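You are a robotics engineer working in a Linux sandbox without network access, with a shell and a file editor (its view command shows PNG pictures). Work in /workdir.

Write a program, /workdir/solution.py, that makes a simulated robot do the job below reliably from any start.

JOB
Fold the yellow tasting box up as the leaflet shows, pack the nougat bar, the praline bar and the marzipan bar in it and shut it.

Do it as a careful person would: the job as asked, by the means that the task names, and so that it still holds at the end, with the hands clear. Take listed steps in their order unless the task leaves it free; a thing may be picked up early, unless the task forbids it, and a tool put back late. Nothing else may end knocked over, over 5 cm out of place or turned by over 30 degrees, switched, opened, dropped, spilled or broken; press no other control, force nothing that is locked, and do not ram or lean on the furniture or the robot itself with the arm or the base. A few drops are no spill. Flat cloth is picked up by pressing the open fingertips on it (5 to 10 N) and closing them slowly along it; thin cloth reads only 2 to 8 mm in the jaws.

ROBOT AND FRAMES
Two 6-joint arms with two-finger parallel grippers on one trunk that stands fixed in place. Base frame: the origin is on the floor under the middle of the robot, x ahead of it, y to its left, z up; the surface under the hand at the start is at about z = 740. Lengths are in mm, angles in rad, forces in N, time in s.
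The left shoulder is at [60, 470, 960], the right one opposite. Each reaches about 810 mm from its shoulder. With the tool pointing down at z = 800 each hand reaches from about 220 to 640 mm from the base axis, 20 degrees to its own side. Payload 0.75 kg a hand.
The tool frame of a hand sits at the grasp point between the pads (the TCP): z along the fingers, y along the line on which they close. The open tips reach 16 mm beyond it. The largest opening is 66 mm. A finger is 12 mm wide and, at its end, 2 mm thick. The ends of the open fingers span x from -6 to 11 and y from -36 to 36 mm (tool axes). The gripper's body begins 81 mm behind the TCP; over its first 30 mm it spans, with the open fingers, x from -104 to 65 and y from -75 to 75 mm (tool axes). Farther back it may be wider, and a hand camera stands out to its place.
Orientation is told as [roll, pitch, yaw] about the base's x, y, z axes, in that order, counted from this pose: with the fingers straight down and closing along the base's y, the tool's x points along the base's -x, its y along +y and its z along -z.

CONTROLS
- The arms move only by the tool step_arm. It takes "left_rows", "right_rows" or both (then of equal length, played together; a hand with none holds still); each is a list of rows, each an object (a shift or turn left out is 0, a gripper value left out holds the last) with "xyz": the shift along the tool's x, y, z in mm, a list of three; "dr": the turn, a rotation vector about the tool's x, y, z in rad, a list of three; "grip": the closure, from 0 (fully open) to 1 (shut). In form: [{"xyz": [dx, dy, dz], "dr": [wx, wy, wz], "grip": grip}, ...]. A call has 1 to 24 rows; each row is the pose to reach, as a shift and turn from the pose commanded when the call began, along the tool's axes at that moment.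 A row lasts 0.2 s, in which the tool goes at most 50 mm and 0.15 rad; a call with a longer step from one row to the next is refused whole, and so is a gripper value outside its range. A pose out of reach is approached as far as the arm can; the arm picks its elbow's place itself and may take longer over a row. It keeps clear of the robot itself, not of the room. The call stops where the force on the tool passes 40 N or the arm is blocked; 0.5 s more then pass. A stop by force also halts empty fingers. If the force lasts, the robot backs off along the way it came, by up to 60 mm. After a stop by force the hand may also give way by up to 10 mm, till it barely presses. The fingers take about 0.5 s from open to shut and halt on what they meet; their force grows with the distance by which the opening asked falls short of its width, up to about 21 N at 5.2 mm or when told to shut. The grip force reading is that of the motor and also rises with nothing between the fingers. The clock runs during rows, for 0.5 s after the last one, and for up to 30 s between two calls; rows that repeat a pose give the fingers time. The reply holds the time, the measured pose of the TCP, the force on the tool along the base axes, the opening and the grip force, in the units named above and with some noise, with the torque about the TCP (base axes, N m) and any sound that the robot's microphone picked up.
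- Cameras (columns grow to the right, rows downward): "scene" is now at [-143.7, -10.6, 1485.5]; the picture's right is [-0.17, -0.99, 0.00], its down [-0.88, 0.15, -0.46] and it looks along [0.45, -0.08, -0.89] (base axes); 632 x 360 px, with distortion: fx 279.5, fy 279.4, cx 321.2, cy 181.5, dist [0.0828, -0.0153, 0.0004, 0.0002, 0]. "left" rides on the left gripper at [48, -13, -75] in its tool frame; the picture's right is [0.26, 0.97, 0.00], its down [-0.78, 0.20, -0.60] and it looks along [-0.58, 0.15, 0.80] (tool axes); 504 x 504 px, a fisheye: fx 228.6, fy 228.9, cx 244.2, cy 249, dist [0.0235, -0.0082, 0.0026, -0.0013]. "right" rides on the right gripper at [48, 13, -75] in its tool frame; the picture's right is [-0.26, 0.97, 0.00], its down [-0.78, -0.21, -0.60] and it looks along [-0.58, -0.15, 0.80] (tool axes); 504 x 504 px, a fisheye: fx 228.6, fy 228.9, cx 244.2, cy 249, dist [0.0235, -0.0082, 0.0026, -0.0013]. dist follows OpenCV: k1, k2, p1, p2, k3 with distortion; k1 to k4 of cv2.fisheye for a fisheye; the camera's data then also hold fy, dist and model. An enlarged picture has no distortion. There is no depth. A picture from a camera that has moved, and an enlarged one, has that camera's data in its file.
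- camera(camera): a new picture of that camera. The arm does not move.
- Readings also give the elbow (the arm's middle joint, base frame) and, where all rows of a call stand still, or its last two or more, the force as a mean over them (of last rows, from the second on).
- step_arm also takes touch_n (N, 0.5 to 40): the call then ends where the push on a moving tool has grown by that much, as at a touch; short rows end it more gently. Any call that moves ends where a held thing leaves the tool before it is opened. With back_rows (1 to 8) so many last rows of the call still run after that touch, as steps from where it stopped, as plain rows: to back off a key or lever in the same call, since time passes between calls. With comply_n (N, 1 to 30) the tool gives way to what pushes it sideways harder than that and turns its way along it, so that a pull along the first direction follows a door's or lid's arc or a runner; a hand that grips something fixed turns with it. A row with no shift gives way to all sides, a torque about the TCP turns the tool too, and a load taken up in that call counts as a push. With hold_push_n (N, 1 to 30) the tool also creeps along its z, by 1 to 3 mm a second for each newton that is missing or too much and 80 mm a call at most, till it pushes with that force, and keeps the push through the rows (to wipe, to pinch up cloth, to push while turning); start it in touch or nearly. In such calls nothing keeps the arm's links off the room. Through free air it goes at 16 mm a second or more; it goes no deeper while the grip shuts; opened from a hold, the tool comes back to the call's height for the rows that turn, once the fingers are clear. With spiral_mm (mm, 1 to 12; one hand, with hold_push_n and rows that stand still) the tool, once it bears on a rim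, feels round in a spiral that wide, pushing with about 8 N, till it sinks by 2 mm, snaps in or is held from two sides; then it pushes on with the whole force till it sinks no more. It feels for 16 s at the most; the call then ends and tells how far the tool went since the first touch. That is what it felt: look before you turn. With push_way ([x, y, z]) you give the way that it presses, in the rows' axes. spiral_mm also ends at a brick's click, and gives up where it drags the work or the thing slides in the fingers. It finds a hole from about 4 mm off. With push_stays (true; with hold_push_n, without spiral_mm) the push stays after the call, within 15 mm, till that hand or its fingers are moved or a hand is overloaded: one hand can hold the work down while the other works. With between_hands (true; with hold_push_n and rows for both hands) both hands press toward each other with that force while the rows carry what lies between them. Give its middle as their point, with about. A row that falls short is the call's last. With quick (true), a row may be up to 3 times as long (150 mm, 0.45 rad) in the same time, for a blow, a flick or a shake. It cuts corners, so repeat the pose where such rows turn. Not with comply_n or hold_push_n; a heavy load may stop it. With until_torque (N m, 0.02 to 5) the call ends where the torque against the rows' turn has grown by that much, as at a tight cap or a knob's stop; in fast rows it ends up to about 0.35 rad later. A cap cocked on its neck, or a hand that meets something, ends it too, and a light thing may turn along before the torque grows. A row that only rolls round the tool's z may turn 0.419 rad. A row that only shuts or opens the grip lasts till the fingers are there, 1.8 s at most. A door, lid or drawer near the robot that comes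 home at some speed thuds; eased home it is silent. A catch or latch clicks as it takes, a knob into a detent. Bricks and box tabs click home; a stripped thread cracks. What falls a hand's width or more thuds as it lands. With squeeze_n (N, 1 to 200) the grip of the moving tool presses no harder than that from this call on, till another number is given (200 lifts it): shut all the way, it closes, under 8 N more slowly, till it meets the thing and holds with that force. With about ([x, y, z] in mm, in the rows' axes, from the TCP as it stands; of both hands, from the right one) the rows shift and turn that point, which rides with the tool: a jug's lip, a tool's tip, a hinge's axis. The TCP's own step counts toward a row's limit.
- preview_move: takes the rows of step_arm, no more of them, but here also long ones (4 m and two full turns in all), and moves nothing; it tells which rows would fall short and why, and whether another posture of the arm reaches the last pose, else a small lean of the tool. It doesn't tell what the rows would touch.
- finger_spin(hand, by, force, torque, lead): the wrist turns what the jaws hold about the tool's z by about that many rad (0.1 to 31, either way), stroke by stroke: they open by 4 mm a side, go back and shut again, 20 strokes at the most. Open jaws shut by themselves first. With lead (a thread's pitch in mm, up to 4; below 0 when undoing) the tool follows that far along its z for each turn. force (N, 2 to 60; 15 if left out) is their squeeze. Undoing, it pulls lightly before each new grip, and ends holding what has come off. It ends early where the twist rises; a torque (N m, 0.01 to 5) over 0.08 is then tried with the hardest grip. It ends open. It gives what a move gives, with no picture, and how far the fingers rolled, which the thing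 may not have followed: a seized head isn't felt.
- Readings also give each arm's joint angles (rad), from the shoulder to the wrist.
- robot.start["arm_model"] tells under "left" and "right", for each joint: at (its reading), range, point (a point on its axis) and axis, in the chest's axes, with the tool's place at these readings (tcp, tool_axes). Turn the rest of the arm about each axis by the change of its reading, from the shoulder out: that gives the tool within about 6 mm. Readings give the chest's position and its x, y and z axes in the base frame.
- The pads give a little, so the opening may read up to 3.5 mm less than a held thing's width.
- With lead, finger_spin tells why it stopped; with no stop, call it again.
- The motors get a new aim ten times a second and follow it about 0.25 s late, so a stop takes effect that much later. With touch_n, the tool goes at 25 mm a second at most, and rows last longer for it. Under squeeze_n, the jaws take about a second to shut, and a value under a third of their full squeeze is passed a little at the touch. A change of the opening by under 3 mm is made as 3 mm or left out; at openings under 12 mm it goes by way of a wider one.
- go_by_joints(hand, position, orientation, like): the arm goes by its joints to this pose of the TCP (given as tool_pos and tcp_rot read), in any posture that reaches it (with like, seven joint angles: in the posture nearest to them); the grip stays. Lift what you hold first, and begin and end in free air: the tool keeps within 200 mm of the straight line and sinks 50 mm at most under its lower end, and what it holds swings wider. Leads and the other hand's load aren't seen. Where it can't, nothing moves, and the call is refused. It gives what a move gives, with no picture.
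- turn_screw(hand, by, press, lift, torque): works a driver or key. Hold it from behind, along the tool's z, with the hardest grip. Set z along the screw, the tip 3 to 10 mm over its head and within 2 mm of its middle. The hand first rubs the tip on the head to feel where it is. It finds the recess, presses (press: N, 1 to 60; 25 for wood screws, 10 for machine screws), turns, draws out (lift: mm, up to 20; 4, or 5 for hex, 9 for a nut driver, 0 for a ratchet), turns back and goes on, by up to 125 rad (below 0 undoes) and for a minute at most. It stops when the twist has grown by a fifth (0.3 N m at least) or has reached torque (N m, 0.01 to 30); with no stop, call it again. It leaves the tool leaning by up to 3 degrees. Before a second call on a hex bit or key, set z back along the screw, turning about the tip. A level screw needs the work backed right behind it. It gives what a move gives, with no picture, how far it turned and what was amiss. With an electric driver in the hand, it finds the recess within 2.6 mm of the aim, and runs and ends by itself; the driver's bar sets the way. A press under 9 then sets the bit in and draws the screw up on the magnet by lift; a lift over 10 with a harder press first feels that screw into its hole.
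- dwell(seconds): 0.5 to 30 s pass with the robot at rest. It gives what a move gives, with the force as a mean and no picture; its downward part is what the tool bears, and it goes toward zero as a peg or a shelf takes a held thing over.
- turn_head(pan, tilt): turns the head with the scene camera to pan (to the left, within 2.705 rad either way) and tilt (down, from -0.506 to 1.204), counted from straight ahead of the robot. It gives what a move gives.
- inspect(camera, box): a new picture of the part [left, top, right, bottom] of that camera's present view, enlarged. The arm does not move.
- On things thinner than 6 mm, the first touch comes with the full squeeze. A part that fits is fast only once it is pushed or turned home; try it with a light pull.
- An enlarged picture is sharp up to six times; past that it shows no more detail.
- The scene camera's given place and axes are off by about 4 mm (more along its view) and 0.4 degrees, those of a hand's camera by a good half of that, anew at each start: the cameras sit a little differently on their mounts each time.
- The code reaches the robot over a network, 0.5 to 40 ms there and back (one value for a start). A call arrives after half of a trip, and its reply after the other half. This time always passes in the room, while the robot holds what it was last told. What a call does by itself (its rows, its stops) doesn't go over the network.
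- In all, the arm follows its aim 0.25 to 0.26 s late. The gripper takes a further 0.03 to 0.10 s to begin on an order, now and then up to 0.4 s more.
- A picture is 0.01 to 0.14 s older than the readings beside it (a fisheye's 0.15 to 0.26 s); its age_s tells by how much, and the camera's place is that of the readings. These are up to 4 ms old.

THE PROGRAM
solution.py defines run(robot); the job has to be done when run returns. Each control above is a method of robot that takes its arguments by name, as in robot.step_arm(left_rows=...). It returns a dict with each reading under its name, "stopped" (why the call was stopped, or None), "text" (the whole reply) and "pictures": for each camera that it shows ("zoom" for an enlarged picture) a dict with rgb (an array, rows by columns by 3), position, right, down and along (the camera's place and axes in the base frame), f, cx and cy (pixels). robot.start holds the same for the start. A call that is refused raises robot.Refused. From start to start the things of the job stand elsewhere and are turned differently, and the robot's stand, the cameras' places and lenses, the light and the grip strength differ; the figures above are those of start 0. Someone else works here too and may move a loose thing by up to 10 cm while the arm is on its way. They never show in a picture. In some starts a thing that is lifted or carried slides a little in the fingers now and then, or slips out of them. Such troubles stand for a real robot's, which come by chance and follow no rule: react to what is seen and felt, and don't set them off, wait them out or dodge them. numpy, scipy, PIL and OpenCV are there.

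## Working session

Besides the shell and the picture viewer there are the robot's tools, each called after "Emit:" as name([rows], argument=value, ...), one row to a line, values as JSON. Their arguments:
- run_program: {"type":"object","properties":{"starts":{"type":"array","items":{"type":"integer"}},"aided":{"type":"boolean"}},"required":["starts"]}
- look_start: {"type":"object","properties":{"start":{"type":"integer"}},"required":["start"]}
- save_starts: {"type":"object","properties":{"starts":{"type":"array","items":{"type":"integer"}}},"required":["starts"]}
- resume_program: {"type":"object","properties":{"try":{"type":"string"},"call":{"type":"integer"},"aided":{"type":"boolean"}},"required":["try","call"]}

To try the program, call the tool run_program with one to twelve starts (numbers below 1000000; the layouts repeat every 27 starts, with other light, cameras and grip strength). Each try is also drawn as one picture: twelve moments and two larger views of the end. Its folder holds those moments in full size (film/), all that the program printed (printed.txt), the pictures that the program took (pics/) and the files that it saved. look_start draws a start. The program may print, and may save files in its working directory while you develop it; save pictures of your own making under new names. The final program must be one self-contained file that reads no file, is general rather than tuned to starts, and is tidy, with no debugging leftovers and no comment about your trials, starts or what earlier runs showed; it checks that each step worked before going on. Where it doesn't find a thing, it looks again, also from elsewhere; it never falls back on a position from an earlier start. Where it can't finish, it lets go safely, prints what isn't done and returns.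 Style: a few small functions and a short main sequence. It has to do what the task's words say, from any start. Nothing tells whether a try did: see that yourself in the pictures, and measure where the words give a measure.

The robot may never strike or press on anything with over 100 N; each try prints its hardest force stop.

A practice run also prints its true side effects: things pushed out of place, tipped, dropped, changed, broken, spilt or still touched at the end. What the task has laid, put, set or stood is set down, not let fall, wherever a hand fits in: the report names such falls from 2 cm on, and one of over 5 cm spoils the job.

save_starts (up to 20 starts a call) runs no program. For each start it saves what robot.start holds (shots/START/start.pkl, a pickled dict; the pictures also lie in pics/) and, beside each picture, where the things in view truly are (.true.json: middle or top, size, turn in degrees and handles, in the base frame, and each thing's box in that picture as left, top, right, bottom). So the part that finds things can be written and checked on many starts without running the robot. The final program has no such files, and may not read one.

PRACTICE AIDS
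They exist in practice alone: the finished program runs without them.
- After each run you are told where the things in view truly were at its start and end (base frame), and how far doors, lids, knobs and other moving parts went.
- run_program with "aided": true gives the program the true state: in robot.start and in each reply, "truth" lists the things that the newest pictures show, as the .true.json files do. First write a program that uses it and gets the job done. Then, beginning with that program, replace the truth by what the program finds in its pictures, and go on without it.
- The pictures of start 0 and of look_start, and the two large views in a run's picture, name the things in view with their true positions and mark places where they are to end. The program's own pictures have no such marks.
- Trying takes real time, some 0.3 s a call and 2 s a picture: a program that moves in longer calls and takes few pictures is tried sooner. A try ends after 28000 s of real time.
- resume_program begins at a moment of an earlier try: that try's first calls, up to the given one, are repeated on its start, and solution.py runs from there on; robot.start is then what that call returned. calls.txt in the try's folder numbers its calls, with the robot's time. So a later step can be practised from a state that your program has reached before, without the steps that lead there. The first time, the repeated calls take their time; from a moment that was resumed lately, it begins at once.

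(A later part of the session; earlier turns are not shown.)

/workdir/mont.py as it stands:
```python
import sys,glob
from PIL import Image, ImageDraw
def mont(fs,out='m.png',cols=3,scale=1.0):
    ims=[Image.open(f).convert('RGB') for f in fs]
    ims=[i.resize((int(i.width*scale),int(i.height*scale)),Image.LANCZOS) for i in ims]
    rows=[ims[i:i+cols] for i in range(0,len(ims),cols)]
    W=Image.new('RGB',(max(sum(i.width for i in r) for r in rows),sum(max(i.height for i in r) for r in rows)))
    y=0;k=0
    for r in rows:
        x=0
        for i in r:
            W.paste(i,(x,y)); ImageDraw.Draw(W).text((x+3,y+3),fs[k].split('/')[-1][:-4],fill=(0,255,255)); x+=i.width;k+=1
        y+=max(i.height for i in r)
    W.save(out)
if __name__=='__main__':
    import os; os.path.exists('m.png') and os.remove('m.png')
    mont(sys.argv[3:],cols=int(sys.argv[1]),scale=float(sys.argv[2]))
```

View /workdir/ends127.png

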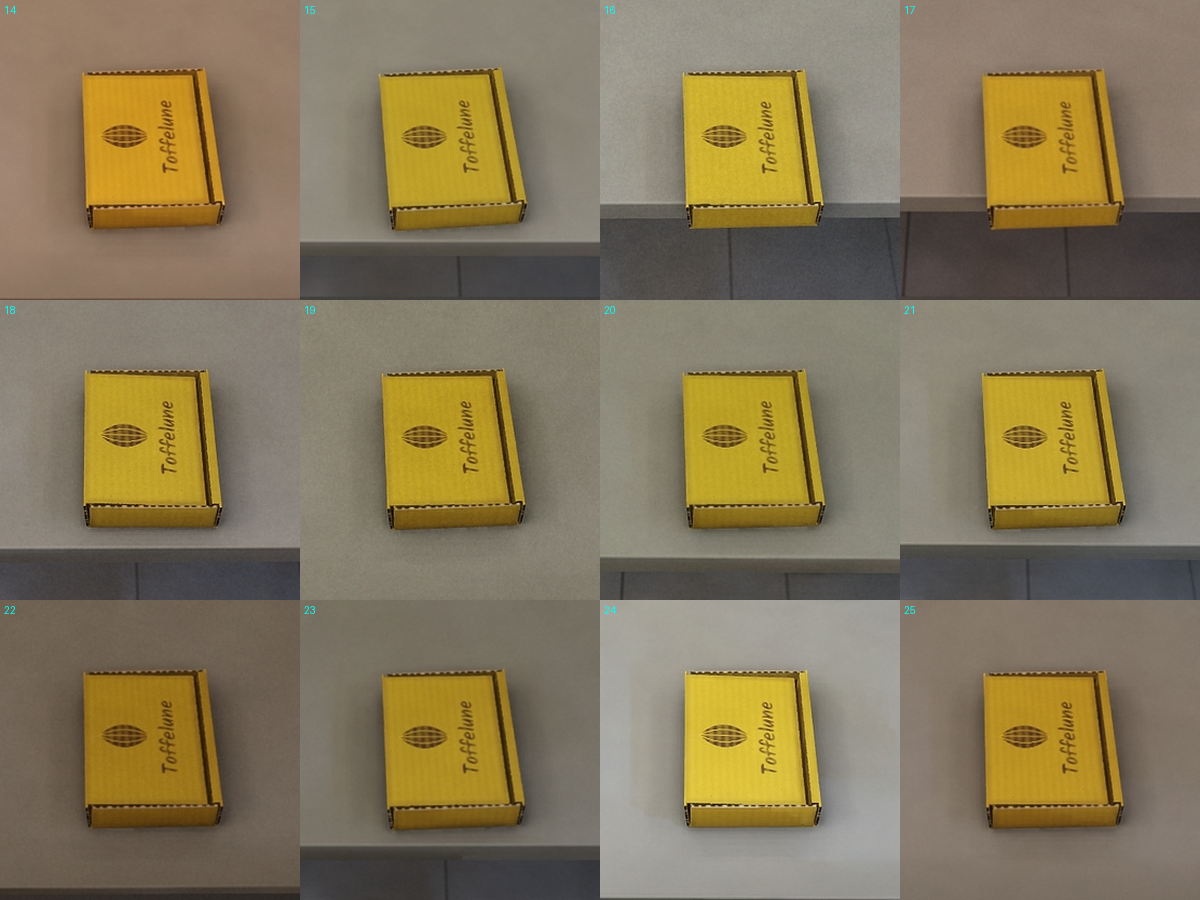

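```bash
cd /workdir && P=runs/127_start; python3 mont.py 4 0.55 ${P}14/pics/{552_right,566_zoom,575_right,594_zoom}.png ${P}18/pics/{528_right,539_zoom,577_right,596_zoom}.png ${P}18/pics/{610_right,624_zoom,640_left,651_zoom}.png ${P}20/pics/{525_right,537_zoom,552_right,563_zoom}.png; for s in 14 18 20; do echo == $s; awk '$2>830 && $2<980 {printf "%s:%s:%s ", $1,$2,substr($4,1,4)}' ${P}$s/calls.txt | cut -c1-1500; echo; done
```

```text
== 14
498:831.2:step 499:832.6:step 500:836.5:step 501:836.5:came 502:837.8:step 503:838.5:step 504:840.4:step 505:841.6:step 506:842.3:step 507:843.0:step 508:843.8:step 509:845.1:step 510:846.1:step 511:847.2:step 512:848.7:step 513:849.7:step 514:852.2:step 515:852.3:insp 516:852.4:insp 517:852.5:insp 518:852.7:insp 519:855.2:step 520:856.1:step 521:856.1:came 522:857.5:step 523:857.6:came 524:858.4:step 525:859.7:step 526:860.5:step 527:861.2:step 528:861.9:step 529:865.5:step 530:867.6:step 531:868.4:step 532:869.1:step 533:870.2:step 534:871.0:step 535:872.1:step 536:873.3:step 537:874.4:step 538:875.3:step 539:878.7:step 540:879.4:go_b 541:880.2:go_b 542:880.2:insp 543:880.3:insp 544:880.5:insp 545:880.6:insp 546:883.5:step 547:884.5:step 548:884.5:came 549:885.9:step 550:885.9:came 551:886.9:step 552:888.2:step 553:889.0:step 554:892.7:step 555:894.1:step 556:896.8:step 557:896.9:came 558:898.1:step 559:898.8:step 560:899.5:step 561:902.1:step 562:903.2:step 563:904.0:step 564:904.7:step 565:905.4:step 566:906.8:step 567:907.5:step 568:908.9:step 569:910.4:step 570:911.3:step 571:914.1:step 572:914.1:insp 573:914.2:insp 574:914.4:insp 575:914.5:insp 576:916.2:step 577:917.2:step 578:917.2:came 579:918.7:step 580:918.7:came 581:919.8:step 582:921.1:step 583:921.8:step 584:925.6:step 585:926.9:step 586:931.3:step 587:931.3:came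 588:932.5:step 589:934.5:step 590:935.6:step 591:936.3:step 592:937.1:step 593:937.9:step 594:939.2:step 595:940.0:step 596:942.1:step 597:943.7:step 

== 18
485:831.9:step 486:832.6:go_b 487:833.4:go_b 488:833.4:insp 489:833.6:insp 490:833.7:insp 491:833.9:insp 492:836.0:step 493:836.9:step 494:836.9:came 495:838.4:step 496:838.4:came 497:839.4:step 498:840.8:step 499:844.5:step 500:845.9:step 501:848.0:step 502:848.0:came 503:849.3:step 504:850.0:step 505:852.0:step 506:853.1:step 507:853.9:step 508:854.8:step 509:855.6:step 510:856.9:step 511:857.7:step 512:859.0:step 513:860.6:step 514:861.5:step 515:864.2:step 516:864.2:insp 517:864.4:insp 518:864.5:insp 519:864.7:insp 520:870.3:step 521:872.5:step 522:873.4:step 523:873.5:came 524:874.9:step 525:874.9:came 526:875.9:step 527:877.3:step 528:878.0:step 529:881.2:step 530:883.9:step 531:884.8:step 532:885.5:step 533:886.7:step 534:887.4:step 535:888.6:step 536:889.7:step 537:890.9:step 538:891.8:step 539:897.3:step 540:899.4:step 541:900.2:go_b 542:901.0:go_b 543:901.0:insp 544:901.1:insp 545:901.3:insp 546:901.4:insp 547:905.2:step 548:906.1:step 549:906.1:came 550:907.6:step 551:907.6:came 552:908.4:step 553:909.8:step 554:913.3:step 555:915.2:step 556:919.7:step 557:919.8:came 558:921.0:step 559:921.8:step 560:924.3:step 561:925.4:step 562:926.2:step 563:926.9:step 564:927.7:step 565:929.0:step 566:929.9:step 567:931.2:step 568:932.8:step 569:933.7:step 570:936.5:step 571:936.5:insp 572:936.7:insp 573:936.8:insp 574:937.0:insp 575:938.9:step 576:939.8:step 577:939.8:came 578:941.3:step 579:941.3:came 580:942.4:step 581:943.8:step 582:944.5:step 583:948.1:step 584:949.4:step 

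== 20
505:830.5:step 506:831.6:step 507:832.7:step 508:833.6:step 509:835.8:step 510:836.5:go_b 511:837.2:go_b 512:837.3:insp 513:837.4:insp 514:837.5:insp 515:837.6:insp 516:840.1:step 517:841.0:step 518:841.0:came 519:842.4:step 520:842.5:came 521:843.5:step 522:844.8:step 523:848.3:step 524:849.6:step 525:852.4:step 526:852.4:came 527:853.6:step 528:854.3:step 529:855.0:step 530:857.6:step 531:858.7:step 532:860.0:step 533:860.8:step 534:861.9:step 535:863.4:step 536:864.3:step 537:867.1:step 538:867.1:insp 539:867.2:insp 540:867.4:insp 541:867.8:insp 542:869.9:step 543:870.8:step 544:870.8:came 545:872.2:step 546:872.2:came 547:873.3:step 548:874.6:step 549:875.3:step 550:876.0:step 551:876.8:step 552:880.3:step 553:881.6:step 554:886.1:step 555:886.1:came 556:887.4:step 557:888.1:step 558:890.0:step 559:891.1:step 560:891.9:step 561:892.6:step 562:893.3:step 563:894.7:step 564:895.5:step 565:896.6:step 566:898.1:step 567:899.0:step 568:901.6:step 569:901.6:insp 570:901.7:insp 571:901.9:insp 572:902.0:insp 573:906.0:step 574:906.0:came 575:907.6:step 576:911.1:step 577:915.9:step 578:917.3:step 579:918.6:step 580:919.5:step 581:924.9:step 582:927.2:step 583:927.2:insp 584:932.7:step 585:934.6:step 586:934.6:came 587:936.0:step 588:936.8:step 589:938.1:step 590:941.5:step 591:941.5:came 592:947.2:step 593:948.1:step 594:952.2:step 595:954.8:step 596:955.7:step 597:961.0:step 598:963.8:step 599:963.8:came 600:965.6:step 601:965.6:came 602:966.6:step 603:967.8:step 604:968.7:step 
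```

View /workdir/m.png

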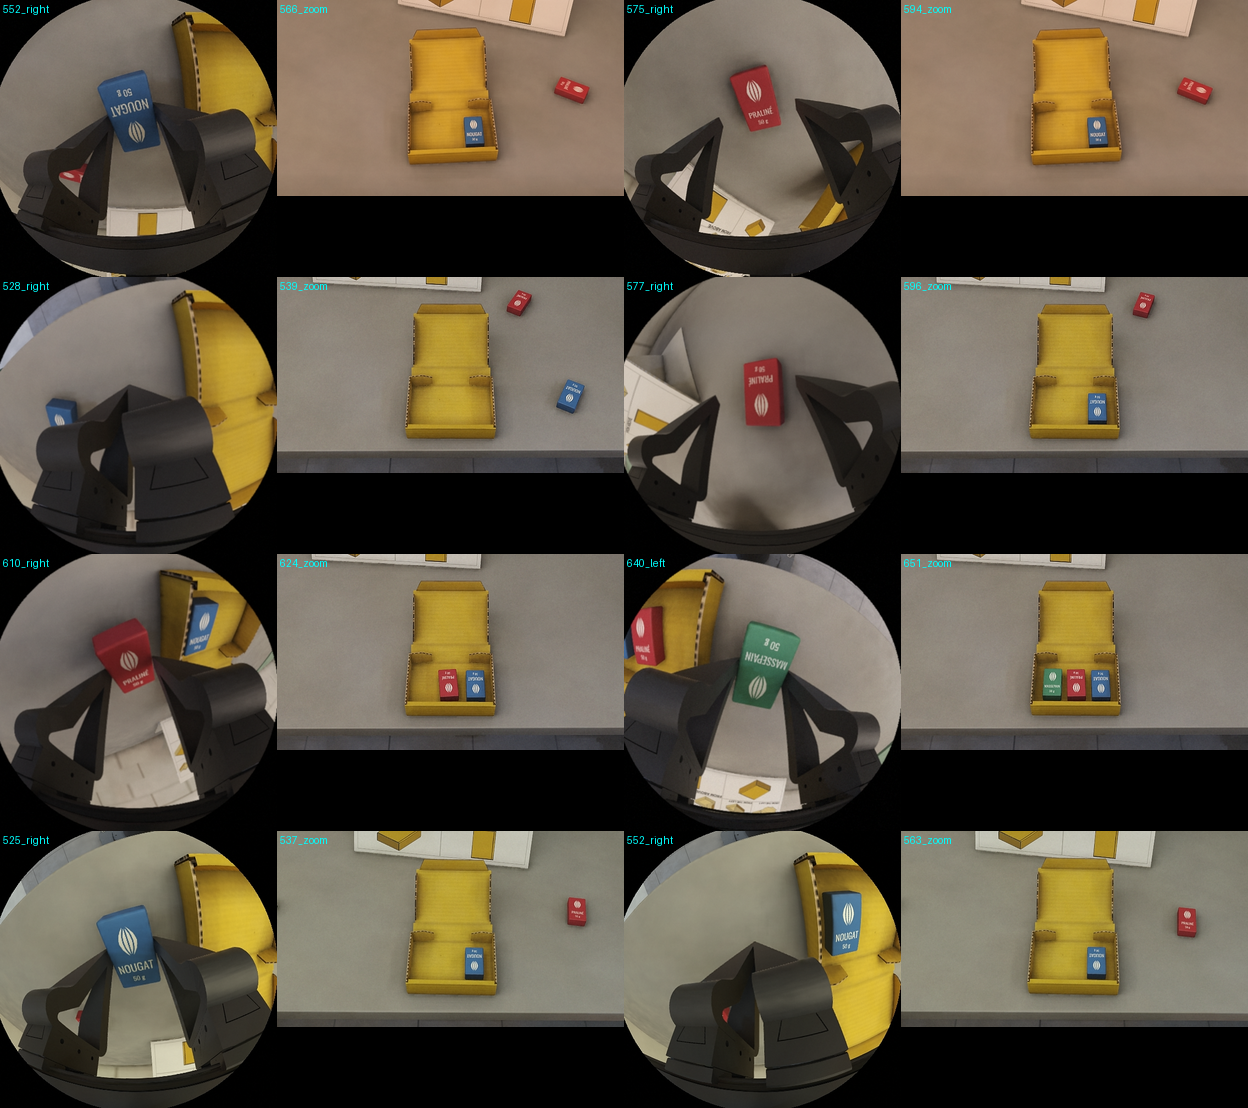

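Emit:
run_program(starts=[26,1013,1015,1016,1017,1018,1019,1020,1021,1022,1023,1024])

```text
start 26: the program ran to its end; ended at 70 s after 62 calls; force stops 0; side effects: tasting on the floor; picture: runs/128_start26/film.png
truly, at the start (base frame, mm): yellow tasting box middle [504.0, 252.0, 741.0], turned -172.0 degrees; nougat bar middle [491.0, -225.0, 750.0], turned -89.0 degrees; yellow tasting box inside top [504.0, 250.0, 743.0], turned -172.0 degrees; praline bar middle [628.0, -215.0, 750.0], turned 40.0 degrees; marzipan bar middle [613.0, 415.0, 750.0], turned -159.0 degrees; yellow tasting box right front ear middle [394.0, 319.0, 741.0], turned to -0.0 degrees (shut 90.0, open 0.0); yellow tasting box right side middle [404.0, 238.0, 741.0], turned to 0.0 degrees (shut 90.0, open 0.0); yellow tasting box right back ear middle [415.0, 160.0, 741.0], turned to 0.0 degrees (shut 90.0, open 0.0); yellow tasting box front wall middle [493.0, 331.0, 741.0], turned to -0.0 degrees (shut 90.0, open 0.0); yellow tasting box wall top middle [490.0, 353.0, 741.0], turned to -0.0 degrees (shut 90.0, open 0.0); yellow tasting box inner wall middle [487.0, 374.0, 741.0], turned to 0.0 degrees (shut 90.0, open 0.0); yellow tasting box back wall middle [514.0, 172.0, 741.0], turned to -0.0 degrees (shut 90.0, open 0.0); yellow tasting box right lid wing middle [435.0, 83.0, 741.0], turned to 0.0 degrees (shut 90.0, open 0.0); yellow tasting box lid middle [524.0, 98.0, 741.0], turned to -0.0 degrees (shut 90.0, open 0.0); yellow tasting box left front ear middle [592.0, 345.0, 741.0], turned to 0.0 degrees (shut 90.0, open 0.0); yellow tasting box left side middle [603.0, 265.0, 741.0], turned to 0.0 degrees (shut 90.0, open 0.0)
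truly, at the end (base frame, mm): yellow tasting box middle [191.0, 322.0, 2.0], turned 59.0 degrees; nougat bar middle [486.0, -337.0, 750.0], turned -85.0 degrees; yellow tasting box inside top [193.0, 321.0, 0.0], turned 59.0 degrees; praline bar middle [628.0, -215.0, 750.0], turned 40.0 degrees; marzipan bar middle [613.0, 415.0, 750.0], turned -159.0 degrees
truly, parts that move: yellow tasting box right front ear turns from 90 (shut) to 0 (open) degrees: -0 at the start, -0 to -0 on the way, 0 at the end; yellow tasting box right side turns from 90 (shut) to 0 (open) degrees: 0 at the start, 0 to 0 on the way, 0 at the end; yellow tasting box right back ear turns from 90 (shut) to 0 (open) degrees: 0 at the start, 0 to 0 on the way, 0 at the end; yellow tasting box front wall turns from 90 (shut) to 0 (open) degrees: -0 at the start, -0.1 to -0 on the way, -0.1 at the end; yellow tasting box wall top turns from 90 (shut) to 0 (open) degrees: -0 at the start, -0 to 0.6 on the way, 0.6 at the end; yellow tasting box inner wall turns from 90 (shut) to 0 (open) degrees: 0 at the start, 0 to 0 on the way, 0 at the end; yellow tasting box back wall turns from 90 (shut) to 0 (open) degrees: -0 at the start, -0 to -0 on the way, -0 at the end; yellow tasting box right lid wing turns from 90 (shut) to 0 (open) degrees: 0 at the start, 0 to 0 on the way, 0 at the end
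Stopped: the box is not found. Not done: lay out, fold sides, fold ears, fold front, fold back, fold lid, fill, shut.

start 1013: the program ran to its end; ended at 1060 s after 655 calls; force stops 1, the hardest at 42 N; side effects: none; picture: runs/128_start1013/film.png
truly, at the start (base frame, mm): yellow tasting box middle [465.0, 22.0, 741.0], turned 105.0 degrees; nougat bar middle [356.0, -261.0, 750.0], turned -105.0 degrees; yellow tasting box inside top [463.0, 21.0, 743.0], turned 105.0 degrees; praline bar middle [472.0, -254.0, 750.0], turned 152.0 degrees; marzipan bar middle [338.0, 298.0, 750.0], turned 89.0 degrees; yellow tasting box left lid wing middle [335.0, -106.0, 741.0], turned to 0.0 degrees (shut 90.0, open 0.0); yellow tasting box left back ear middle [413.0, -95.0, 741.0], turned to 0.0 degrees (shut 90.0, open 0.0); yellow tasting box left side middle [490.0, -75.0, 741.0], turned to 0.0 degrees (shut 90.0, open 0.0); yellow tasting box lid middle [315.0, -17.0, 741.0], turned to -0.0 degrees (shut 90.0, open 0.0); yellow tasting box back wall middle [387.0, 2.0, 741.0], turned to -0.0 degrees (shut 90.0, open 0.0); yellow tasting box lid flap middle [246.0, -35.0, 741.0], turned to 0.0 degrees (shut 90.0, open 0.0); yellow tasting box left front ear middle [568.0, -55.0, 741.0], turned to 0.0 degrees (shut 90.0, open 0.0); yellow tasting box right lid wing middle [290.0, 70.0, 741.0], turned to 0.0 degrees (shut 90.0, open 0.0); yellow tasting box right back ear middle [363.0, 98.0, 741.0], turned to 0.0 degrees (shut 90.0, open 0.0); yellow tasting box front wall middle [543.0, 42.0, 741.0], turned to -0.0 degrees (shut 90.0, open 0.0); yellow tasting box wall top middle [564.0, 47.0, 741.0], turned to -0.0 degrees (shut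 90.0, open 0.0)
truly, at the end (base frame, mm): yellow tasting box middle [384.0, -49.0, 741.0], turned 1.0 degrees; nougat bar middle [433.0, -53.0, 753.0], turned 0.0 degrees; yellow tasting box inside top [384.0, -47.0, 743.0], turned 1.0 degrees; praline bar middle [386.0, -53.0, 753.0], turned -180.0 degrees; marzipan bar middle [338.0, -49.0, 753.0], turned -180.0 degrees; yellow tasting box wall top middle [385.0, -108.0, 779.0], turned to 88.0 degrees (shut 90.0, open 0.0); yellow tasting box front wall middle [385.0, -111.0, 760.0], turned to 89.1 degrees (shut 90.0, open 0.0); yellow tasting box inner wall middle [384.0, -104.0, 761.0], turned to 90.9 degrees (shut 90.0, open 0.0); yellow tasting box lid flap middle [384.0, -99.0, 758.0], turned to 82.1 degrees (shut 90.0, open 0.0); yellow tasting box left side middle [302.0, -50.0, 760.0], turned to 89.8 degrees (shut 90.0, open 0.0); yellow tasting box left lid wing middle [308.0, -44.0, 762.0], turned to 93.6 degrees (shut 90.0, open 0.0); yellow tasting box lid middle [384.0, -42.0, 775.0], turned to 97.0 degrees (shut 90.0, open 0.0)
truly, parts that move: yellow tasting box left lid wing turns from 90 (shut) to 0 (open) degrees: 0 at the start, -0.4 to 161.6 on the way, 93.6 at the end; yellow tasting box left back ear turns from 90 (shut) to 0 (open) degrees: 0 at the start, -7.2 to 147.2 on the way, 89.5 at the end; yellow tasting box left side turns from 90 (shut) to 0 (open) degrees: 0 at the start, -0.1 to 137.6 on the way, 89.8 at the end; yellow tasting box lid turns from 90 (shut) to 0 (open) degrees: -0 at the start, -0.2 to 97 on the way, 97 at the end; yellow tasting box back wall turns from 90 (shut) to 0 (open) degrees: -0 at the start, -0.1 to 90.7 on the way, 86.4 at the end; yellow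 tasting box lid flap turns from 90 (shut) to 0 (open) degrees: 0 at the start, 0 to 117.5 on the way, 82.1 at the end; yellow tasting box left front ear turns from 90 (shut) to 0 (open) degrees: 0 at the start, -7.2 to 155.4 on the way, 89.4 at the end; yellow tasting box right lid wing turns from 90 (shut) to 0 (open) degrees: 0 at the start, 0 to 162.9 on the way, 94.5 at the end
slide: a move fell short: stopped in row 13 (right hand): the force on the tool passed its limit at 42 N (the readings are from after the stop); the commanded pose is now the measured one
The box is folded, packed and shut.

start 1015: the program ran to its end; ended at 1006 s after 595 calls; force stops 0; side effects: none; picture: runs/128_start1015/film.png
truly, at the start (base frame, mm): yellow tasting box middle [452.0, 98.0, 741.0], turned 123.0 degrees; nougat bar middle [436.0, -219.0, 750.0], turned 11.0 degrees; yellow tasting box inside top [450.0, 97.0, 743.0], turned 123.0 degrees; praline bar middle [622.0, -251.0, 750.0], turned -12.0 degrees; marzipan bar middle [617.0, 348.0, 750.0], turned 102.0 degrees; yellow tasting box left lid wing middle [369.0, -64.0, 741.0], turned to 0.0 degrees (shut 90.0, open 0.0); yellow tasting box lid flap middle [262.0, -25.0, 741.0], turned to -0.0 degrees (shut 90.0, open 0.0); yellow tasting box right side middle [397.0, 182.0, 741.0], turned to 0.0 degrees (shut 90.0, open 0.0); yellow tasting box lid middle [322.0, 14.0, 741.0], turned to -0.0 degrees (shut 90.0, open 0.0); yellow tasting box right back ear middle [331.0, 139.0, 741.0], turned to 0.0 degrees (shut 90.0, open 0.0); yellow tasting box left back ear middle [440.0, -29.0, 741.0], turned to 0.0 degrees (shut 90.0, open 0.0); yellow tasting box right front ear middle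 [466.0, 226.0, 741.0], turned to 0.0 degrees (shut 90.0, open 0.0); yellow tasting box back wall middle [385.0, 54.0, 741.0], turned to -0.0 degrees (shut 90.0, open 0.0); yellow tasting box right lid wing middle [270.0, 88.0, 741.0], turned to 0.0 degrees (shut 90.0, open 0.0); yellow tasting box front wall middle [519.0, 142.0, 741.0], turned to -0.0 degrees (shut 90.0, open 0.0); yellow tasting box wall top middle [538.0, 154.0, 741.0], turned to -0.0 degrees (shut 90.0, open 0.0)
truly, at the end (base frame, mm): yellow tasting box middle [377.0, -56.0, 741.0], turned 0.0 degrees; nougat bar middle [422.0, -56.0, 753.0], turned -179.0 degrees; yellow tasting box inside top [377.0, -54.0, 743.0], turned 0.0 degrees; praline bar middle [378.0, -52.0, 753.0], turned -1.0 degrees; marzipan bar middle [331.0, -50.0, 753.0], turned 179.0 degrees; yellow tasting box wall top middle [377.0, -114.0, 779.0], turned to 80.9 degrees (shut 90.0, open 0.0); yellow tasting box front wall middle [377.0, -118.0, 760.0], turned to 89.2 degrees (shut 90.0, open 0.0); yellow tasting box inner wall middle [377.0, -110.0, 761.0], turned to 97.8 degrees (shut 90.0, open 0.0); yellow tasting box lid flap middle [377.0, -106.0, 758.0], turned to 82.3 degrees (shut 90.0, open 0.0); yellow tasting box left side middle [295.0, -56.0, 760.0], turned to 89.9 degrees (shut 90.0, open 0.0); yellow tasting box left lid wing middle [301.0, -50.0, 762.0], turned to 94.4 degrees (shut 90.0, open 0.0); yellow tasting box lid middle [377.0, -48.0, 775.0], turned to 96.9 degrees (shut 90.0, open 0.0); yellow tasting box right side middle [459.0, -56.0, 760.0], turned to 89.9 degrees (shut 90.0, open 0.0); yellow tasting box right lid wing middle [453.0, -50.0, 762.0], turned to 94.7 degrees (shut 90.0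, open 0.0)
truly, parts that move: yellow tasting box left lid wing turns from 90 (shut) to 0 (open) degrees: 0 at the start, 0 to 161.9 on the way, 94.4 at the end; yellow tasting box lid flap turns from 90 (shut) to 0 (open) degrees: -0 at the start, -0 to 114.5 on the way, 82.3 at the end; yellow tasting box right side turns from 90 (shut) to 0 (open) degrees: 0 at the start, -0.1 to 136.5 on the way, 89.9 at the end; yellow tasting box lid turns from 90 (shut) to 0 (open) degrees: -0 at the start, -6.8 to 96.9 on the way, 96.9 at the end; yellow tasting box right back ear turns from 90 (shut) to 0 (open) degrees: 0 at the start, -4.7 to 151.1 on the way, 89.9 at the end; yellow tasting box left back ear turns from 90 (shut) to 0 (open) degrees: 0 at the start, -5.6 to 148.9 on the way, 90 at the end; yellow tasting box right front ear turns from 90 (shut) to 0 (open) degrees: 0 at the start, -4.7 to 148.6 on the way, 89.5 at the end; yellow tasting box back wall turns from 90 (shut) to 0 (open) degrees: -0 at the start, -2.2 to 90.7 on the way, 86.4 at the end
The box is folded, packed and shut.

start 1016: the program ran to its end; ended at 957 s after 577 calls; force stops 0; side effects: none; picture: runs/128_start1016/film.png
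truly, at the start (base frame, mm): yellow tasting box middle [454.0, -40.0, 741.0], turned 4.0 degrees; nougat bar middle [414.0, -289.0, 750.0], turned -110.0 degrees; yellow tasting box inside top [453.0, -39.0, 743.0], turned 4.0 degrees; praline bar middle [643.0, -255.0, 750.0], turned -171.0 degrees; marzipan bar middle [535.0, 297.0, 750.0], turned 169.0 degrees; yellow tasting box left lid wing middle [351.0, 110.0, 741.0], turned to 0.0 degrees (shut 90.0, open 0.0); yellow tasting box left back ear middle [348.0, 31.0, 741.0], turned to 0.0 degrees (shut 90.0, open 0.0); yellow tasting box lid middle [442.0, 114.0, 741.0], turned to -0.0 degrees (shut 90.0, open 0.0); yellow tasting box lid flap middle [436.0, 185.0, 741.0], turned to 0.0 degrees (shut 90.0, open 0.0); yellow tasting box left front ear middle [360.0, -129.0, 741.0], turned to 0.0 degrees (shut 90.0, open 0.0); yellow tasting box back wall middle [447.0, 40.0, 741.0], turned to -0.0 degrees (shut 90.0, open 0.0); yellow tasting box left side middle [354.0, -48.0, 741.0], turned to 0.0 degrees (shut 90.0, open 0.0); yellow tasting box inner wall middle [463.0, -164.0, 741.0], turned to 0.0 degrees (shut 90.0, open 0.0); yellow tasting box wall top middle [461.0, -142.0, 741.0], turned to -0.0 degrees (shut 90.0, open 0.0); yellow tasting box front wall middle [460.0, -120.0, 741.0], turned to -0.0 degrees (shut 90.0, open 0.0); yellow tasting box right lid wing middle [532.0, 124.0, 741.0], turned to 0.0 degrees (shut 90.0, open 0.0)
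truly, at the end (base frame, mm): yellow tasting box middle [381.0, -53.0, 741.0], turned 3.0 degrees; nougat bar middle [423.0, -48.0, 753.0], turned 3.0 degrees; yellow tasting box inside top [381.0, -51.0, 743.0], turned 3.0 degrees; praline bar middle [372.0, -53.0, 753.0], turned 3.0 degrees; marzipan bar middle [334.0, -54.0, 753.0], turned -179.0 degrees; yellow tasting box wall top middle [384.0, -111.0, 779.0], turned to 88.4 degrees (shut 90.0, open 0.0); yellow tasting box front wall middle [385.0, -115.0, 760.0], turned to 89.2 degrees (shut 90.0, open 0.0); yellow tasting box inner wall middle [384.0, -107.0, 761.0], turned to 90.5 degrees (shut 90.0, open 0.0); yellow tasting box lid flap middle [384.0, -103.0, 759.0], turned to 82.9 degrees (shut 90.0, open 0.0); yellow tasting box left side middle [300.0, -57.0, 760.0], turned to 89.8 degrees (shut 90.0, open 0.0); yellow tasting box left lid wing middle [305.0, -52.0, 763.0], turned to 94.7 degrees (shut 90.0, open 0.0); yellow tasting box lid middle [381.0, -45.0, 776.0], turned to 96.2 degrees (shut 90.0, open 0.0)
truly, parts that move: yellow tasting box left lid wing turns from 90 (shut) to 0 (open) degrees: 0 at the start, -0.1 to 162.8 on the way, 94.7 at the end; yellow tasting box left back ear turns from 90 (shut) to 0 (open) degrees: 0 at the start, -11.6 to 147.1 on the way, 89.2 at the end; yellow tasting box lid turns from 90 (shut) to 0 (open) degrees: -0 at the start, -0.2 to 96.2 on the way, 96.2 at the end; yellow tasting box lid flap turns from 90 (shut) to 0 (open) degrees: 0 at the start, 0 to 109.6 on the way, 82.9 at the end; yellow tasting box left front ear turns from 90 (shut) to 0 (open) degrees: 0 at the start, -11.6 to 152.4 on the way, 89.4 at the end; yellow tasting box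 back wall turns from 90 (shut) to 0 (open) degrees: -0 at the start, -1.1 to 90.9 on the way, 86.2 at the end; yellow tasting box left side turns from 90 (shut) to 0 (open) degrees: 0 at the start, -0.1 to 139.7 on the way, 89.8 at the end; yellow tasting box inner wall turns from 90 (shut) to 0 (open) degrees: 0 at the start, 0 to 125.6 on the way, 90.5 at the end
The box is folded, packed and shut.

start 1017: the program ran to its end; ended at 1033 s after 622 calls; force stops 1, the hardest at 41 N; side effects: none; picture: runs/128_start1017/film.png
truly, at the start (base frame, mm): yellow tasting box middle [468.0, 20.0, 741.0], turned 62.0 degrees; nougat bar middle [415.0, -327.0, 750.0], turned 40.0 degrees; yellow tasting box inside top [467.0, 20.0, 743.0], turned 62.0 degrees; praline bar middle [664.0, -163.0, 750.0], turned 60.0 degrees; marzipan bar middle [431.0, 373.0, 750.0], turned -68.0 degrees; yellow tasting box left side middle [421.0, -69.0, 741.0], turned to 0.0 degrees (shut 90.0, open 0.0); yellow tasting box left front ear middle [492.0, -107.0, 741.0], turned to 0.0 degrees (shut 90.0, open 0.0); yellow tasting box left back ear middle [351.0, -31.0, 741.0], turned to 0.0 degrees (shut 90.0, open 0.0); yellow tasting box lid flap middle [269.0, 126.0, 741.0], turned to 0.0 degrees (shut 90.0, open 0.0); yellow tasting box right lid wing middle [372.0, 174.0, 741.0], turned to 0.0 degrees (shut 90.0, open 0.0); yellow tasting box lid middle [331.0, 93.0, 741.0], turned to -0.0 degrees (shut 90.0, open 0.0); yellow tasting box left lid wing middle [287.0, 14.0, 741.0], turned to 0.0 degrees (shut 90.0, open 0.0); yellow tasting box back wall middle [398.0, 58.0, 741.0], turned to -0.0 degrees (shut 90.0, open 0.0); yellow tasting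 box right back ear middle [445.0, 145.0, 741.0], turned to 0.0 degrees (shut 90.0, open 0.0); yellow tasting box front wall middle [539.0, -18.0, 741.0], turned to -0.0 degrees (shut 90.0, open 0.0); yellow tasting box wall top middle [558.0, -29.0, 741.0], turned to -0.0 degrees (shut 90.0, open 0.0)
truly, at the end (base frame, mm): yellow tasting box middle [389.0, -60.0, 741.0], turned 0.0 degrees; nougat bar middle [439.0, -62.0, 753.0], turned 179.0 degrees; yellow tasting box inside top [389.0, -58.0, 743.0], turned 0.0 degrees; praline bar middle [392.0, -59.0, 753.0], turned -180.0 degrees; marzipan bar middle [340.0, -57.0, 753.0], turned 2.0 degrees; yellow tasting box wall top middle [389.0, -119.0, 779.0], turned to 88.9 degrees (shut 90.0, open 0.0); yellow tasting box front wall middle [389.0, -122.0, 760.0], turned to 89.1 degrees (shut 90.0, open 0.0); yellow tasting box inner wall middle [389.0, -115.0, 760.0], turned to 90.0 degrees (shut 90.0, open 0.0); yellow tasting box lid flap middle [389.0, -110.0, 758.0], turned to 82.2 degrees (shut 90.0, open 0.0); yellow tasting box left side middle [308.0, -60.0, 760.0], turned to 89.8 degrees (shut 90.0, open 0.0); yellow tasting box left lid wing middle [313.0, -55.0, 762.0], turned to 91.6 degrees (shut 90.0, open 0.0); yellow tasting box lid middle [389.0, -53.0, 775.0], turned to 96.9 degrees (shut 90.0, open 0.0)
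truly, parts that move: yellow tasting box left side turns from 90 (shut) to 0 (open) degrees: 0 at the start, -0.1 to 140.9 on the way, 89.8 at the end; yellow tasting box left front ear turns from 90 (shut) to 0 (open) degrees: 0 at the start, -14.2 to 151.2 on the way, 89.4 at the end; yellow tasting box left back ear turns from 90 (shut) to 0 (open) degrees: 0 at the start, -14.1 to 147.7 on the way, 89.5 at the end; yellow tasting box lid flap turns from 90 (shut) to 0 (open) degrees: 0 at the start, 0 to 112.2 on the way, 82.2 at the end; yellow tasting box right lid wing turns from 90 (shut) to 0 (open) degrees: 0 at the start, 0 to 154.5 on the way, 89.9 at the end; yellow tasting box lid turns from 90 (shut) to 0 (open) degrees: -0 at the start, -0.1 to 96.9 on the way, 96.9 at the end; yellow tasting box left lid wing turns from 90 (shut) to 0 (open) degrees: 0 at the start, -0.1 to 157.6 on the way, 91.6 at the end; yellow tasting box back wall turns from 90 (shut) to 0 (open) degrees: -0 at the start, -0.1 to 90.7 on the way, 86.3 at the end
slide: a move fell short: stopped in row 6 (right hand): the force on the tool passed its limit at 41 N (the readings are from after the stop); the commanded pose is now the measured one
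The box is folded, packed and shut.

start 1018: the program ran to its end; ended at 958 s after 582 calls; force stops 0; side effects: none; picture: runs/128_start1018/film.png
truly, at the start (base frame, mm): yellow tasting box middle [440.0, 114.0, 741.0], turned -171.0 degrees; nougat bar middle [285.0, -242.0, 750.0], turned 50.0 degrees; yellow tasting box inside top [441.0, 112.0, 743.0], turned -171.0 degrees; praline bar middle [522.0, -252.0, 750.0], turned 144.0 degrees; marzipan bar middle [399.0, 385.0, 750.0], turned -11.0 degrees; yellow tasting box right front ear middle [329.0, 179.0, 741.0], turned to -0.0 degrees (shut 90.0, open 0.0); yellow tasting box wall top middle [425.0, 215.0, 741.0], turned to -0.0 degrees (shut 90.0, open 0.0); yellow tasting box front wall middle [428.0, 193.0, 741.0], turned to -0.0 degrees (shut 90.0, open 0.0); yellow tasting box inner wall middle [422.0, 236.0, 741.0], turned to 0.0 degrees (shut 90.0, open 0.0); yellow tasting box right side middle [341.0, 99.0, 741.0], turned to 0.0 degrees (shut 90.0, open 0.0); yellow tasting box left front ear middle [527.0, 209.0, 741.0], turned to 0.0 degrees (shut 90.0, open 0.0); yellow tasting box right back ear middle [354.0, 20.0, 741.0], turned to 0.0 degrees (shut 90.0, open 0.0); yellow tasting box left side middle [539.0, 129.0, 741.0], turned to 0.0 degrees (shut 90.0, open 0.0); yellow tasting box back wall middle [452.0, 35.0, 741.0], turned to -0.0 degrees (shut 90.0, open 0.0); yellow tasting box right lid wing middle [375.0, -56.0, 741.0], turned to 0.0 degrees (shut 90.0, open 0.0); yellow tasting box left back ear middle [551.0, 51.0, 741.0], turned to 0.0 degrees (shut 90.0, open 0.0)
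truly, at the end (base frame, mm): yellow tasting box middle [372.0, -61.0, 741.0], turned 2.0 degrees; nougat bar middle [418.0, -58.0, 753.0], turned -178.0 degrees; yellow tasting box inside top [372.0, -59.0, 743.0], turned 2.0 degrees; praline bar middle [372.0, -57.0, 753.0], turned -178.0 degrees; marzipan bar middle [327.0, -64.0, 753.0], turned 2.0 degrees; yellow tasting box wall top middle [375.0, -120.0, 779.0], turned to 87.8 degrees (shut 90.0, open 0.0); yellow tasting box front wall middle [375.0, -123.0, 760.0], turned to 89.2 degrees (shut 90.0, open 0.0); yellow tasting box inner wall middle [374.0, -116.0, 761.0], turned to 91.1 degrees (shut 90.0, open 0.0); yellow tasting box lid flap middle [374.0, -111.0, 758.0], turned to 82.4 degrees (shut 90.0, open 0.0); yellow tasting box left side middle [291.0, -64.0, 760.0], turned to 89.7 degrees (shut 90.0, open 0.0); yellow tasting box left lid wing middle [296.0, -58.0, 762.0], turned to 91.5 degrees (shut 90.0, open 0.0); yellow tasting box lid middle [372.0, -54.0, 776.0], turned to 96.6 degrees (shut 90.0, open 0.0); yellow tasting box right side middle [454.0, -58.0, 760.0], turned to 89.7 degrees (shut 90.0, open 0.0); yellow tasting box right lid wing middle [449.0, -53.0, 762.0], turned to 93.1 degrees (shut 90.0, open 0.0)
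truly, parts that move: yellow tasting box right front ear turns from 90 (shut) to 0 (open) degrees: -0 at the start, -10 to 148.9 on the way, 89.4 at the end; yellow tasting box wall top turns from 90 (shut) to 0 (open) degrees: -0 at the start, -0 to 89.7 on the way, 87.8 at the end; yellow tasting box front wall turns from 90 (shut) to 0 (open) degrees: -0 at the start, -0.1 to 92.2 on the way, 89.2 at the end; yellow tasting box inner wall turns from 90 (shut) to 0 (open) degrees: 0 at the start, 0 to 135.4 on the way, 91.1 at the end; yellow tasting box right side turns from 90 (shut) to 0 (open) degrees: 0 at the start, -0.1 to 138.9 on the way, 89.7 at the end; yellow tasting box left front ear turns from 90 (shut) to 0 (open) degrees: 0 at the start, -9.5 to 148.4 on the way, 89.4 at the end; yellow tasting box right back ear turns from 90 (shut) to 0 (open) degrees: 0 at the start, -10 to 149.2 on the way, 89.5 at the end; yellow tasting box left side turns from 90 (shut) to 0 (open) degrees: 0 at the start, -0.1 to 138.5 on the way, 89.7 at the end
The box is folded, packed and shut.

start 1019: the program ran to its end; ended at 920 s after 555 calls; force stops 0; side effects: none; picture: runs/128_start1019/film.png
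truly, at the start (base frame, mm): yellow tasting box middle [469.0, 60.0, 741.0], turned 177.0 degrees; nougat bar middle [425.0, -371.0, 750.0], turned 54.0 degrees; yellow tasting box inside top [469.0, 59.0, 743.0], turned 177.0 degrees; praline bar middle [516.0, -267.0, 750.0], turned -98.0 degrees; marzipan bar middle [438.0, 329.0, 750.0], turned 48.0 degrees; yellow tasting box right front ear middle [375.0, 147.0, 741.0], turned to -0.0 degrees (shut 90.0, open 0.0); yellow tasting box wall top middle [476.0, 162.0, 741.0], turned to -0.0 degrees (shut 90.0, open 0.0); yellow tasting box inner wall middle [477.0, 184.0, 741.0], turned to 0.0 degrees (shut 90.0, open 0.0); yellow tasting box front wall middle [474.0, 140.0, 741.0], turned to -0.0 degrees (shut 90.0, open 0.0); yellow tasting box right side middle [369.0, 66.0, 741.0], turned to 0.0 degrees (shut 90.0, open 0.0); yellow tasting box right back ear middle [365.0, -13.0, 741.0], turned to 0.0 degrees (shut 90.0, open 0.0); yellow tasting box left front ear middle [574.0, 135.0, 741.0], turned to 0.0 degrees (shut 90.0, open 0.0); yellow tasting box right lid wing middle [370.0, -92.0, 741.0], turned to 0.0 degrees (shut 90.0, open 0.0); yellow tasting box back wall middle [465.0, -20.0, 741.0], turned to -0.0 degrees (shut 90.0, open 0.0); yellow tasting box left side middle [569.0, 54.0, 741.0], turned to 0.0 degrees (shut 90.0, open 0.0); yellow tasting box lid flap middle [456.0, -165.0, 741.0], turned to 0.0 degrees (shut 90.0, open 0.0)
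truly, at the end (base frame, mm): yellow tasting box middle [386.0, -62.0, 741.0], turned 2.0 degrees; nougat bar middle [432.0, -58.0, 753.0], turned -178.0 degrees; yellow tasting box inside top [386.0, -60.0, 743.0], turned 2.0 degrees; praline bar middle [385.0, -57.0, 753.0], turned 3.0 degrees; marzipan bar middle [339.0, -66.0, 753.0], turned -178.0 degrees; yellow tasting box wall top middle [389.0, -121.0, 779.0], turned to 88.7 degrees (shut 90.0, open 0.0); yellow tasting box front wall middle [389.0, -124.0, 760.0], turned to 89.2 degrees (shut 90.0, open 0.0); yellow tasting box inner wall middle [388.0, -117.0, 760.0], turned to 90.2 degrees (shut 90.0, open 0.0); yellow tasting box lid flap middle [388.0, -112.0, 758.0], turned to 82.2 degrees (shut 90.0, open 0.0); yellow tasting box left side middle [305.0, -65.0, 760.0], turned to 89.8 degrees (shut 90.0, open 0.0); yellow tasting box left lid wing middle [310.0, -59.0, 762.0], turned to 93.9 degrees (shut 90.0, open 0.0); yellow tasting box lid middle [386.0, -55.0, 775.0], turned to 96.9 degrees (shut 90.0, open 0.0); yellow tasting box right side middle [468.0, -59.0, 760.0], turned to 89.8 degrees (shut 90.0, open 0.0); yellow tasting box right lid wing middle [462.0, -53.0, 762.0], turned to 93.8 degrees (shut 90.0, open 0.0)
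truly, parts that move: yellow tasting box right front ear turns from 90 (shut) to 0 (open) degrees: -0 at the start, -18.2 to 150.8 on the way, 89.4 at the end; yellow tasting box wall top turns from 90 (shut) to 0 (open) degrees: -0 at the start, -0 to 90.7 on the way, 88.7 at the end; yellow tasting box inner wall turns from 90 (shut) to 0 (open) degrees: 0 at the start, 0 to 125.2 on the way, 90.2 at the end; yellow tasting box front wall turns from 90 (shut) to 0 (open) degrees: -0 at the start, -0.1 to 90.8 on the way, 89.2 at the end; yellow tasting box right side turns from 90 (shut) to 0 (open) degrees: 0 at the start, 0 to 142.2 on the way, 89.8 at the end; yellow tasting box right back ear turns from 90 (shut) to 0 (open) degrees: 0 at the start, -18.1 to 150.7 on the way, 89.7 at the end; yellow tasting box left front ear turns from 90 (shut) to 0 (open) degrees: 0 at the start, -3 to 149.6 on the way, 89.4 at the end; yellow tasting box right lid wing turns from 90 (shut) to 0 (open) degrees: 0 at the start, 0 to 161.7 on the way, 93.8 at the end
The box is folded, packed and shut.

start 1020: the program ran to its end; ended at 1000 s after 610 calls; force stops 0; side effects: none; picture: runs/128_start1020/film.png
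truly, at the start (base frame, mm): yellow tasting box middle [473.0, 90.0, 741.0], turned 156.0 degrees; nougat bar middle [474.0, -366.0, 750.0], turned 104.0 degrees; yellow tasting box inside top [472.0, 88.0, 743.0], turned 156.0 degrees; praline bar middle [418.0, -246.0, 750.0], turned -52.0 degrees; marzipan bar middle [421.0, 281.0, 750.0], turned 78.0 degrees; yellow tasting box lid flap middle [380.0, -116.0, 741.0], turned to 0.0 degrees (shut 90.0, open 0.0); yellow tasting box left lid wing middle [491.0, -91.0, 741.0], turned to 0.0 degrees (shut 90.0, open 0.0); yellow tasting box lid middle [409.0, -52.0, 741.0], turned to -0.0 degrees (shut 90.0, open 0.0); yellow tasting box right side middle [382.0, 131.0, 741.0], turned to 0.0 degrees (shut 90.0, open 0.0); yellow tasting box right back ear middle [349.0, 58.0, 741.0], turned to 0.0 degrees (shut 90.0, open 0.0); yellow tasting box right lid wing middle [326.0, -17.0, 741.0], turned to 0.0 degrees (shut 90.0, open 0.0); yellow tasting box right front ear middle [415.0, 205.0, 741.0], turned to -0.0 degrees (shut 90.0, open 0.0); yellow tasting box back wall middle [440.0, 17.0, 741.0], turned to -0.0 degrees (shut 90.0, open 0.0); yellow tasting box left back ear middle [531.0, -23.0, 741.0], turned to 0.0 degrees (shut 90.0, open 0.0); yellow tasting box front wall middle [506.0, 163.0, 741.0], turned to -0.0 degrees (shut 90.0, open 0.0); yellow tasting box wall top middle [515.0, 183.0, 741.0], turned to -0.0 degrees (shut 90.0, open 0.0)
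truly, at the end (base frame, mm): yellow tasting box middle [372.0, -67.0, 741.0], turned 2.0 degrees; nougat bar middle [418.0, -61.0, 753.0], turned -178.0 degrees; yellow tasting box inside top [372.0, -65.0, 743.0], turned 2.0 degrees; praline bar middle [377.0, -65.0, 753.0], turned 2.0 degrees; marzipan bar middle [328.0, -66.0, 753.0], turned -179.0 degrees; yellow tasting box wall top middle [374.0, -125.0, 779.0], turned to 87.6 degrees (shut 90.0, open 0.0); yellow tasting box front wall middle [374.0, -129.0, 760.0], turned to 89.1 degrees (shut 90.0, open 0.0); yellow tasting box inner wall middle [374.0, -121.0, 761.0], turned to 91.3 degrees (shut 90.0, open 0.0); yellow tasting box lid flap middle [374.0, -117.0, 759.0], turned to 82.5 degrees (shut 90.0, open 0.0); yellow tasting box left side middle [290.0, -69.0, 760.0], turned to 89.7 degrees (shut 90.0, open 0.0); yellow tasting box left lid wing middle [296.0, -64.0, 762.0], turned to 93.0 degrees (shut 90.0, open 0.0); yellow tasting box lid middle [372.0, -59.0, 776.0], turned to 96.6 degrees (shut 90.0, open 0.0); yellow tasting box right side middle [454.0, -64.0, 760.0], turned to 89.7 degrees (shut 90.0, open 0.0); yellow tasting box right lid wing middle [448.0, -59.0, 762.0], turned to 91.7 degrees (shut 90.0, open 0.0)
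truly, parts that move: yellow tasting box lid flap turns from 90 (shut) to 0 (open) degrees: 0 at the start, 0 to 105.3 on the way, 82.5 at the end; yellow tasting box left lid wing turns from 90 (shut) to 0 (open) degrees: 0 at the start, 0 to 160.2 on the way, 93 at the end; yellow tasting box lid turns from 90 (shut) to 0 (open) degrees: -0 at the start, -0.1 to 96.6 on the way, 96.6 at the end; yellow tasting box right side turns from 90 (shut) to 0 (open) degrees: 0 at the start, -0.1 to 136.1 on the way, 89.7 at the end; yellow tasting box right back ear turns from 90 (shut) to 0 (open) degrees: 0 at the start, -3.9 to 151.1 on the way, 89.6 at the end; yellow tasting box right lid wing turns from 90 (shut) to 0 (open) degrees: 0 at the start, 0 to 158.2 on the way, 91.7 at the end; yellow tasting box right front ear turns from 90 (shut) to 0 (open) degrees: -0 at the start, -3.9 to 145.5 on the way, 89.4 at the end; yellow tasting box back wall turns from 90 (shut) to 0 (open) degrees: -0 at the start, -0.3 to 90.9 on the way, 86.3 at the end
The box is folded, packed and shut.

start 1021: the program ran to its end; ended at 964 s after 587 calls; force stops 0; side effects: none; picture: runs/128_start1021/film.png
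truly, at the start (base frame, mm): yellow tasting box middle [456.0, 50.0, 741.0], turned -30.0 degrees; nougat bar middle [300.0, -272.0, 750.0], turned -112.0 degrees; yellow tasting box inside top [457.0, 52.0, 743.0], turned -30.0 degrees; praline bar middle [481.0, -244.0, 750.0], turned 51.0 degrees; marzipan bar middle [311.0, 320.0, 750.0], turned -60.0 degrees; yellow tasting box left side middle [369.0, 100.0, 741.0], turned to 0.0 degrees (shut 90.0, open 0.0); yellow tasting box left back ear middle [409.0, 169.0, 741.0], turned to 0.0 degrees (shut 90.0, open 0.0); yellow tasting box right front ear middle [503.0, -70.0, 741.0], turned to -0.0 degrees (shut 90.0, open 0.0); yellow tasting box left front ear middle [329.0, 29.0, 741.0], turned to 0.0 degrees (shut 90.0, open 0.0); yellow tasting box inner wall middle [395.0, -57.0, 741.0], turned to 0.0 degrees (shut 90.0, open 0.0); yellow tasting box wall top middle [406.0, -39.0, 741.0], turned to -0.0 degrees (shut 90.0, open 0.0); yellow tasting box left lid wing middle [456.0, 232.0, 741.0], turned to 0.0 degrees (shut 90.0, open 0.0); yellow tasting box front wall middle [417.0, -20.0, 741.0], turned to -0.0 degrees (shut 90.0, open 0.0); yellow tasting box back wall middle [496.0, 120.0, 741.0], turned to -0.0 degrees (shut 90.0, open 0.0); yellow tasting box lid middle [533.0, 185.0, 741.0], turned to -0.0 degrees (shut 90.0, open 0.0); yellow tasting box right side middle [543.0, 0.0, 741.0], turned to 0.0 degrees (shut 90.0, open 0.0)
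truly, at the end (base frame, mm): yellow tasting box middle [383.0, -53.0, 741.0], turned 1.0 degrees; nougat bar middle [386.0, -55.0, 753.0], turned 0.0 degrees; yellow tasting box inside top [383.0, -52.0, 743.0], turned 1.0 degrees; praline bar middle [431.0, -55.0, 753.0], turned -180.0 degrees; marzipan bar middle [339.0, -54.0, 753.0], turned 1.0 degrees; yellow tasting box wall top middle [384.0, -112.0, 779.0], turned to 88.6 degrees (shut 90.0, open 0.0); yellow tasting box front wall middle [384.0, -115.0, 760.0], turned to 89.2 degrees (shut 90.0, open 0.0); yellow tasting box inner wall middle [384.0, -108.0, 760.0], turned to 90.3 degrees (shut 90.0, open 0.0); yellow tasting box lid flap middle [384.0, -103.0, 761.0], turned to 83.5 degrees (shut 90.0, open 0.0); yellow tasting box left side middle [302.0, -54.0, 760.0], turned to 89.6 degrees (shut 90.0, open 0.0); yellow tasting box left lid wing middle [307.0, -49.0, 763.0], turned to 92.7 degrees (shut 90.0, open 0.0); yellow tasting box lid middle [383.0, -46.0, 777.0], turned to 95.6 degrees (shut 90.0, open 0.0); yellow tasting box right side middle [465.0, -52.0, 760.0], turned to 89.6 degrees (shut 90.0, open 0.0)
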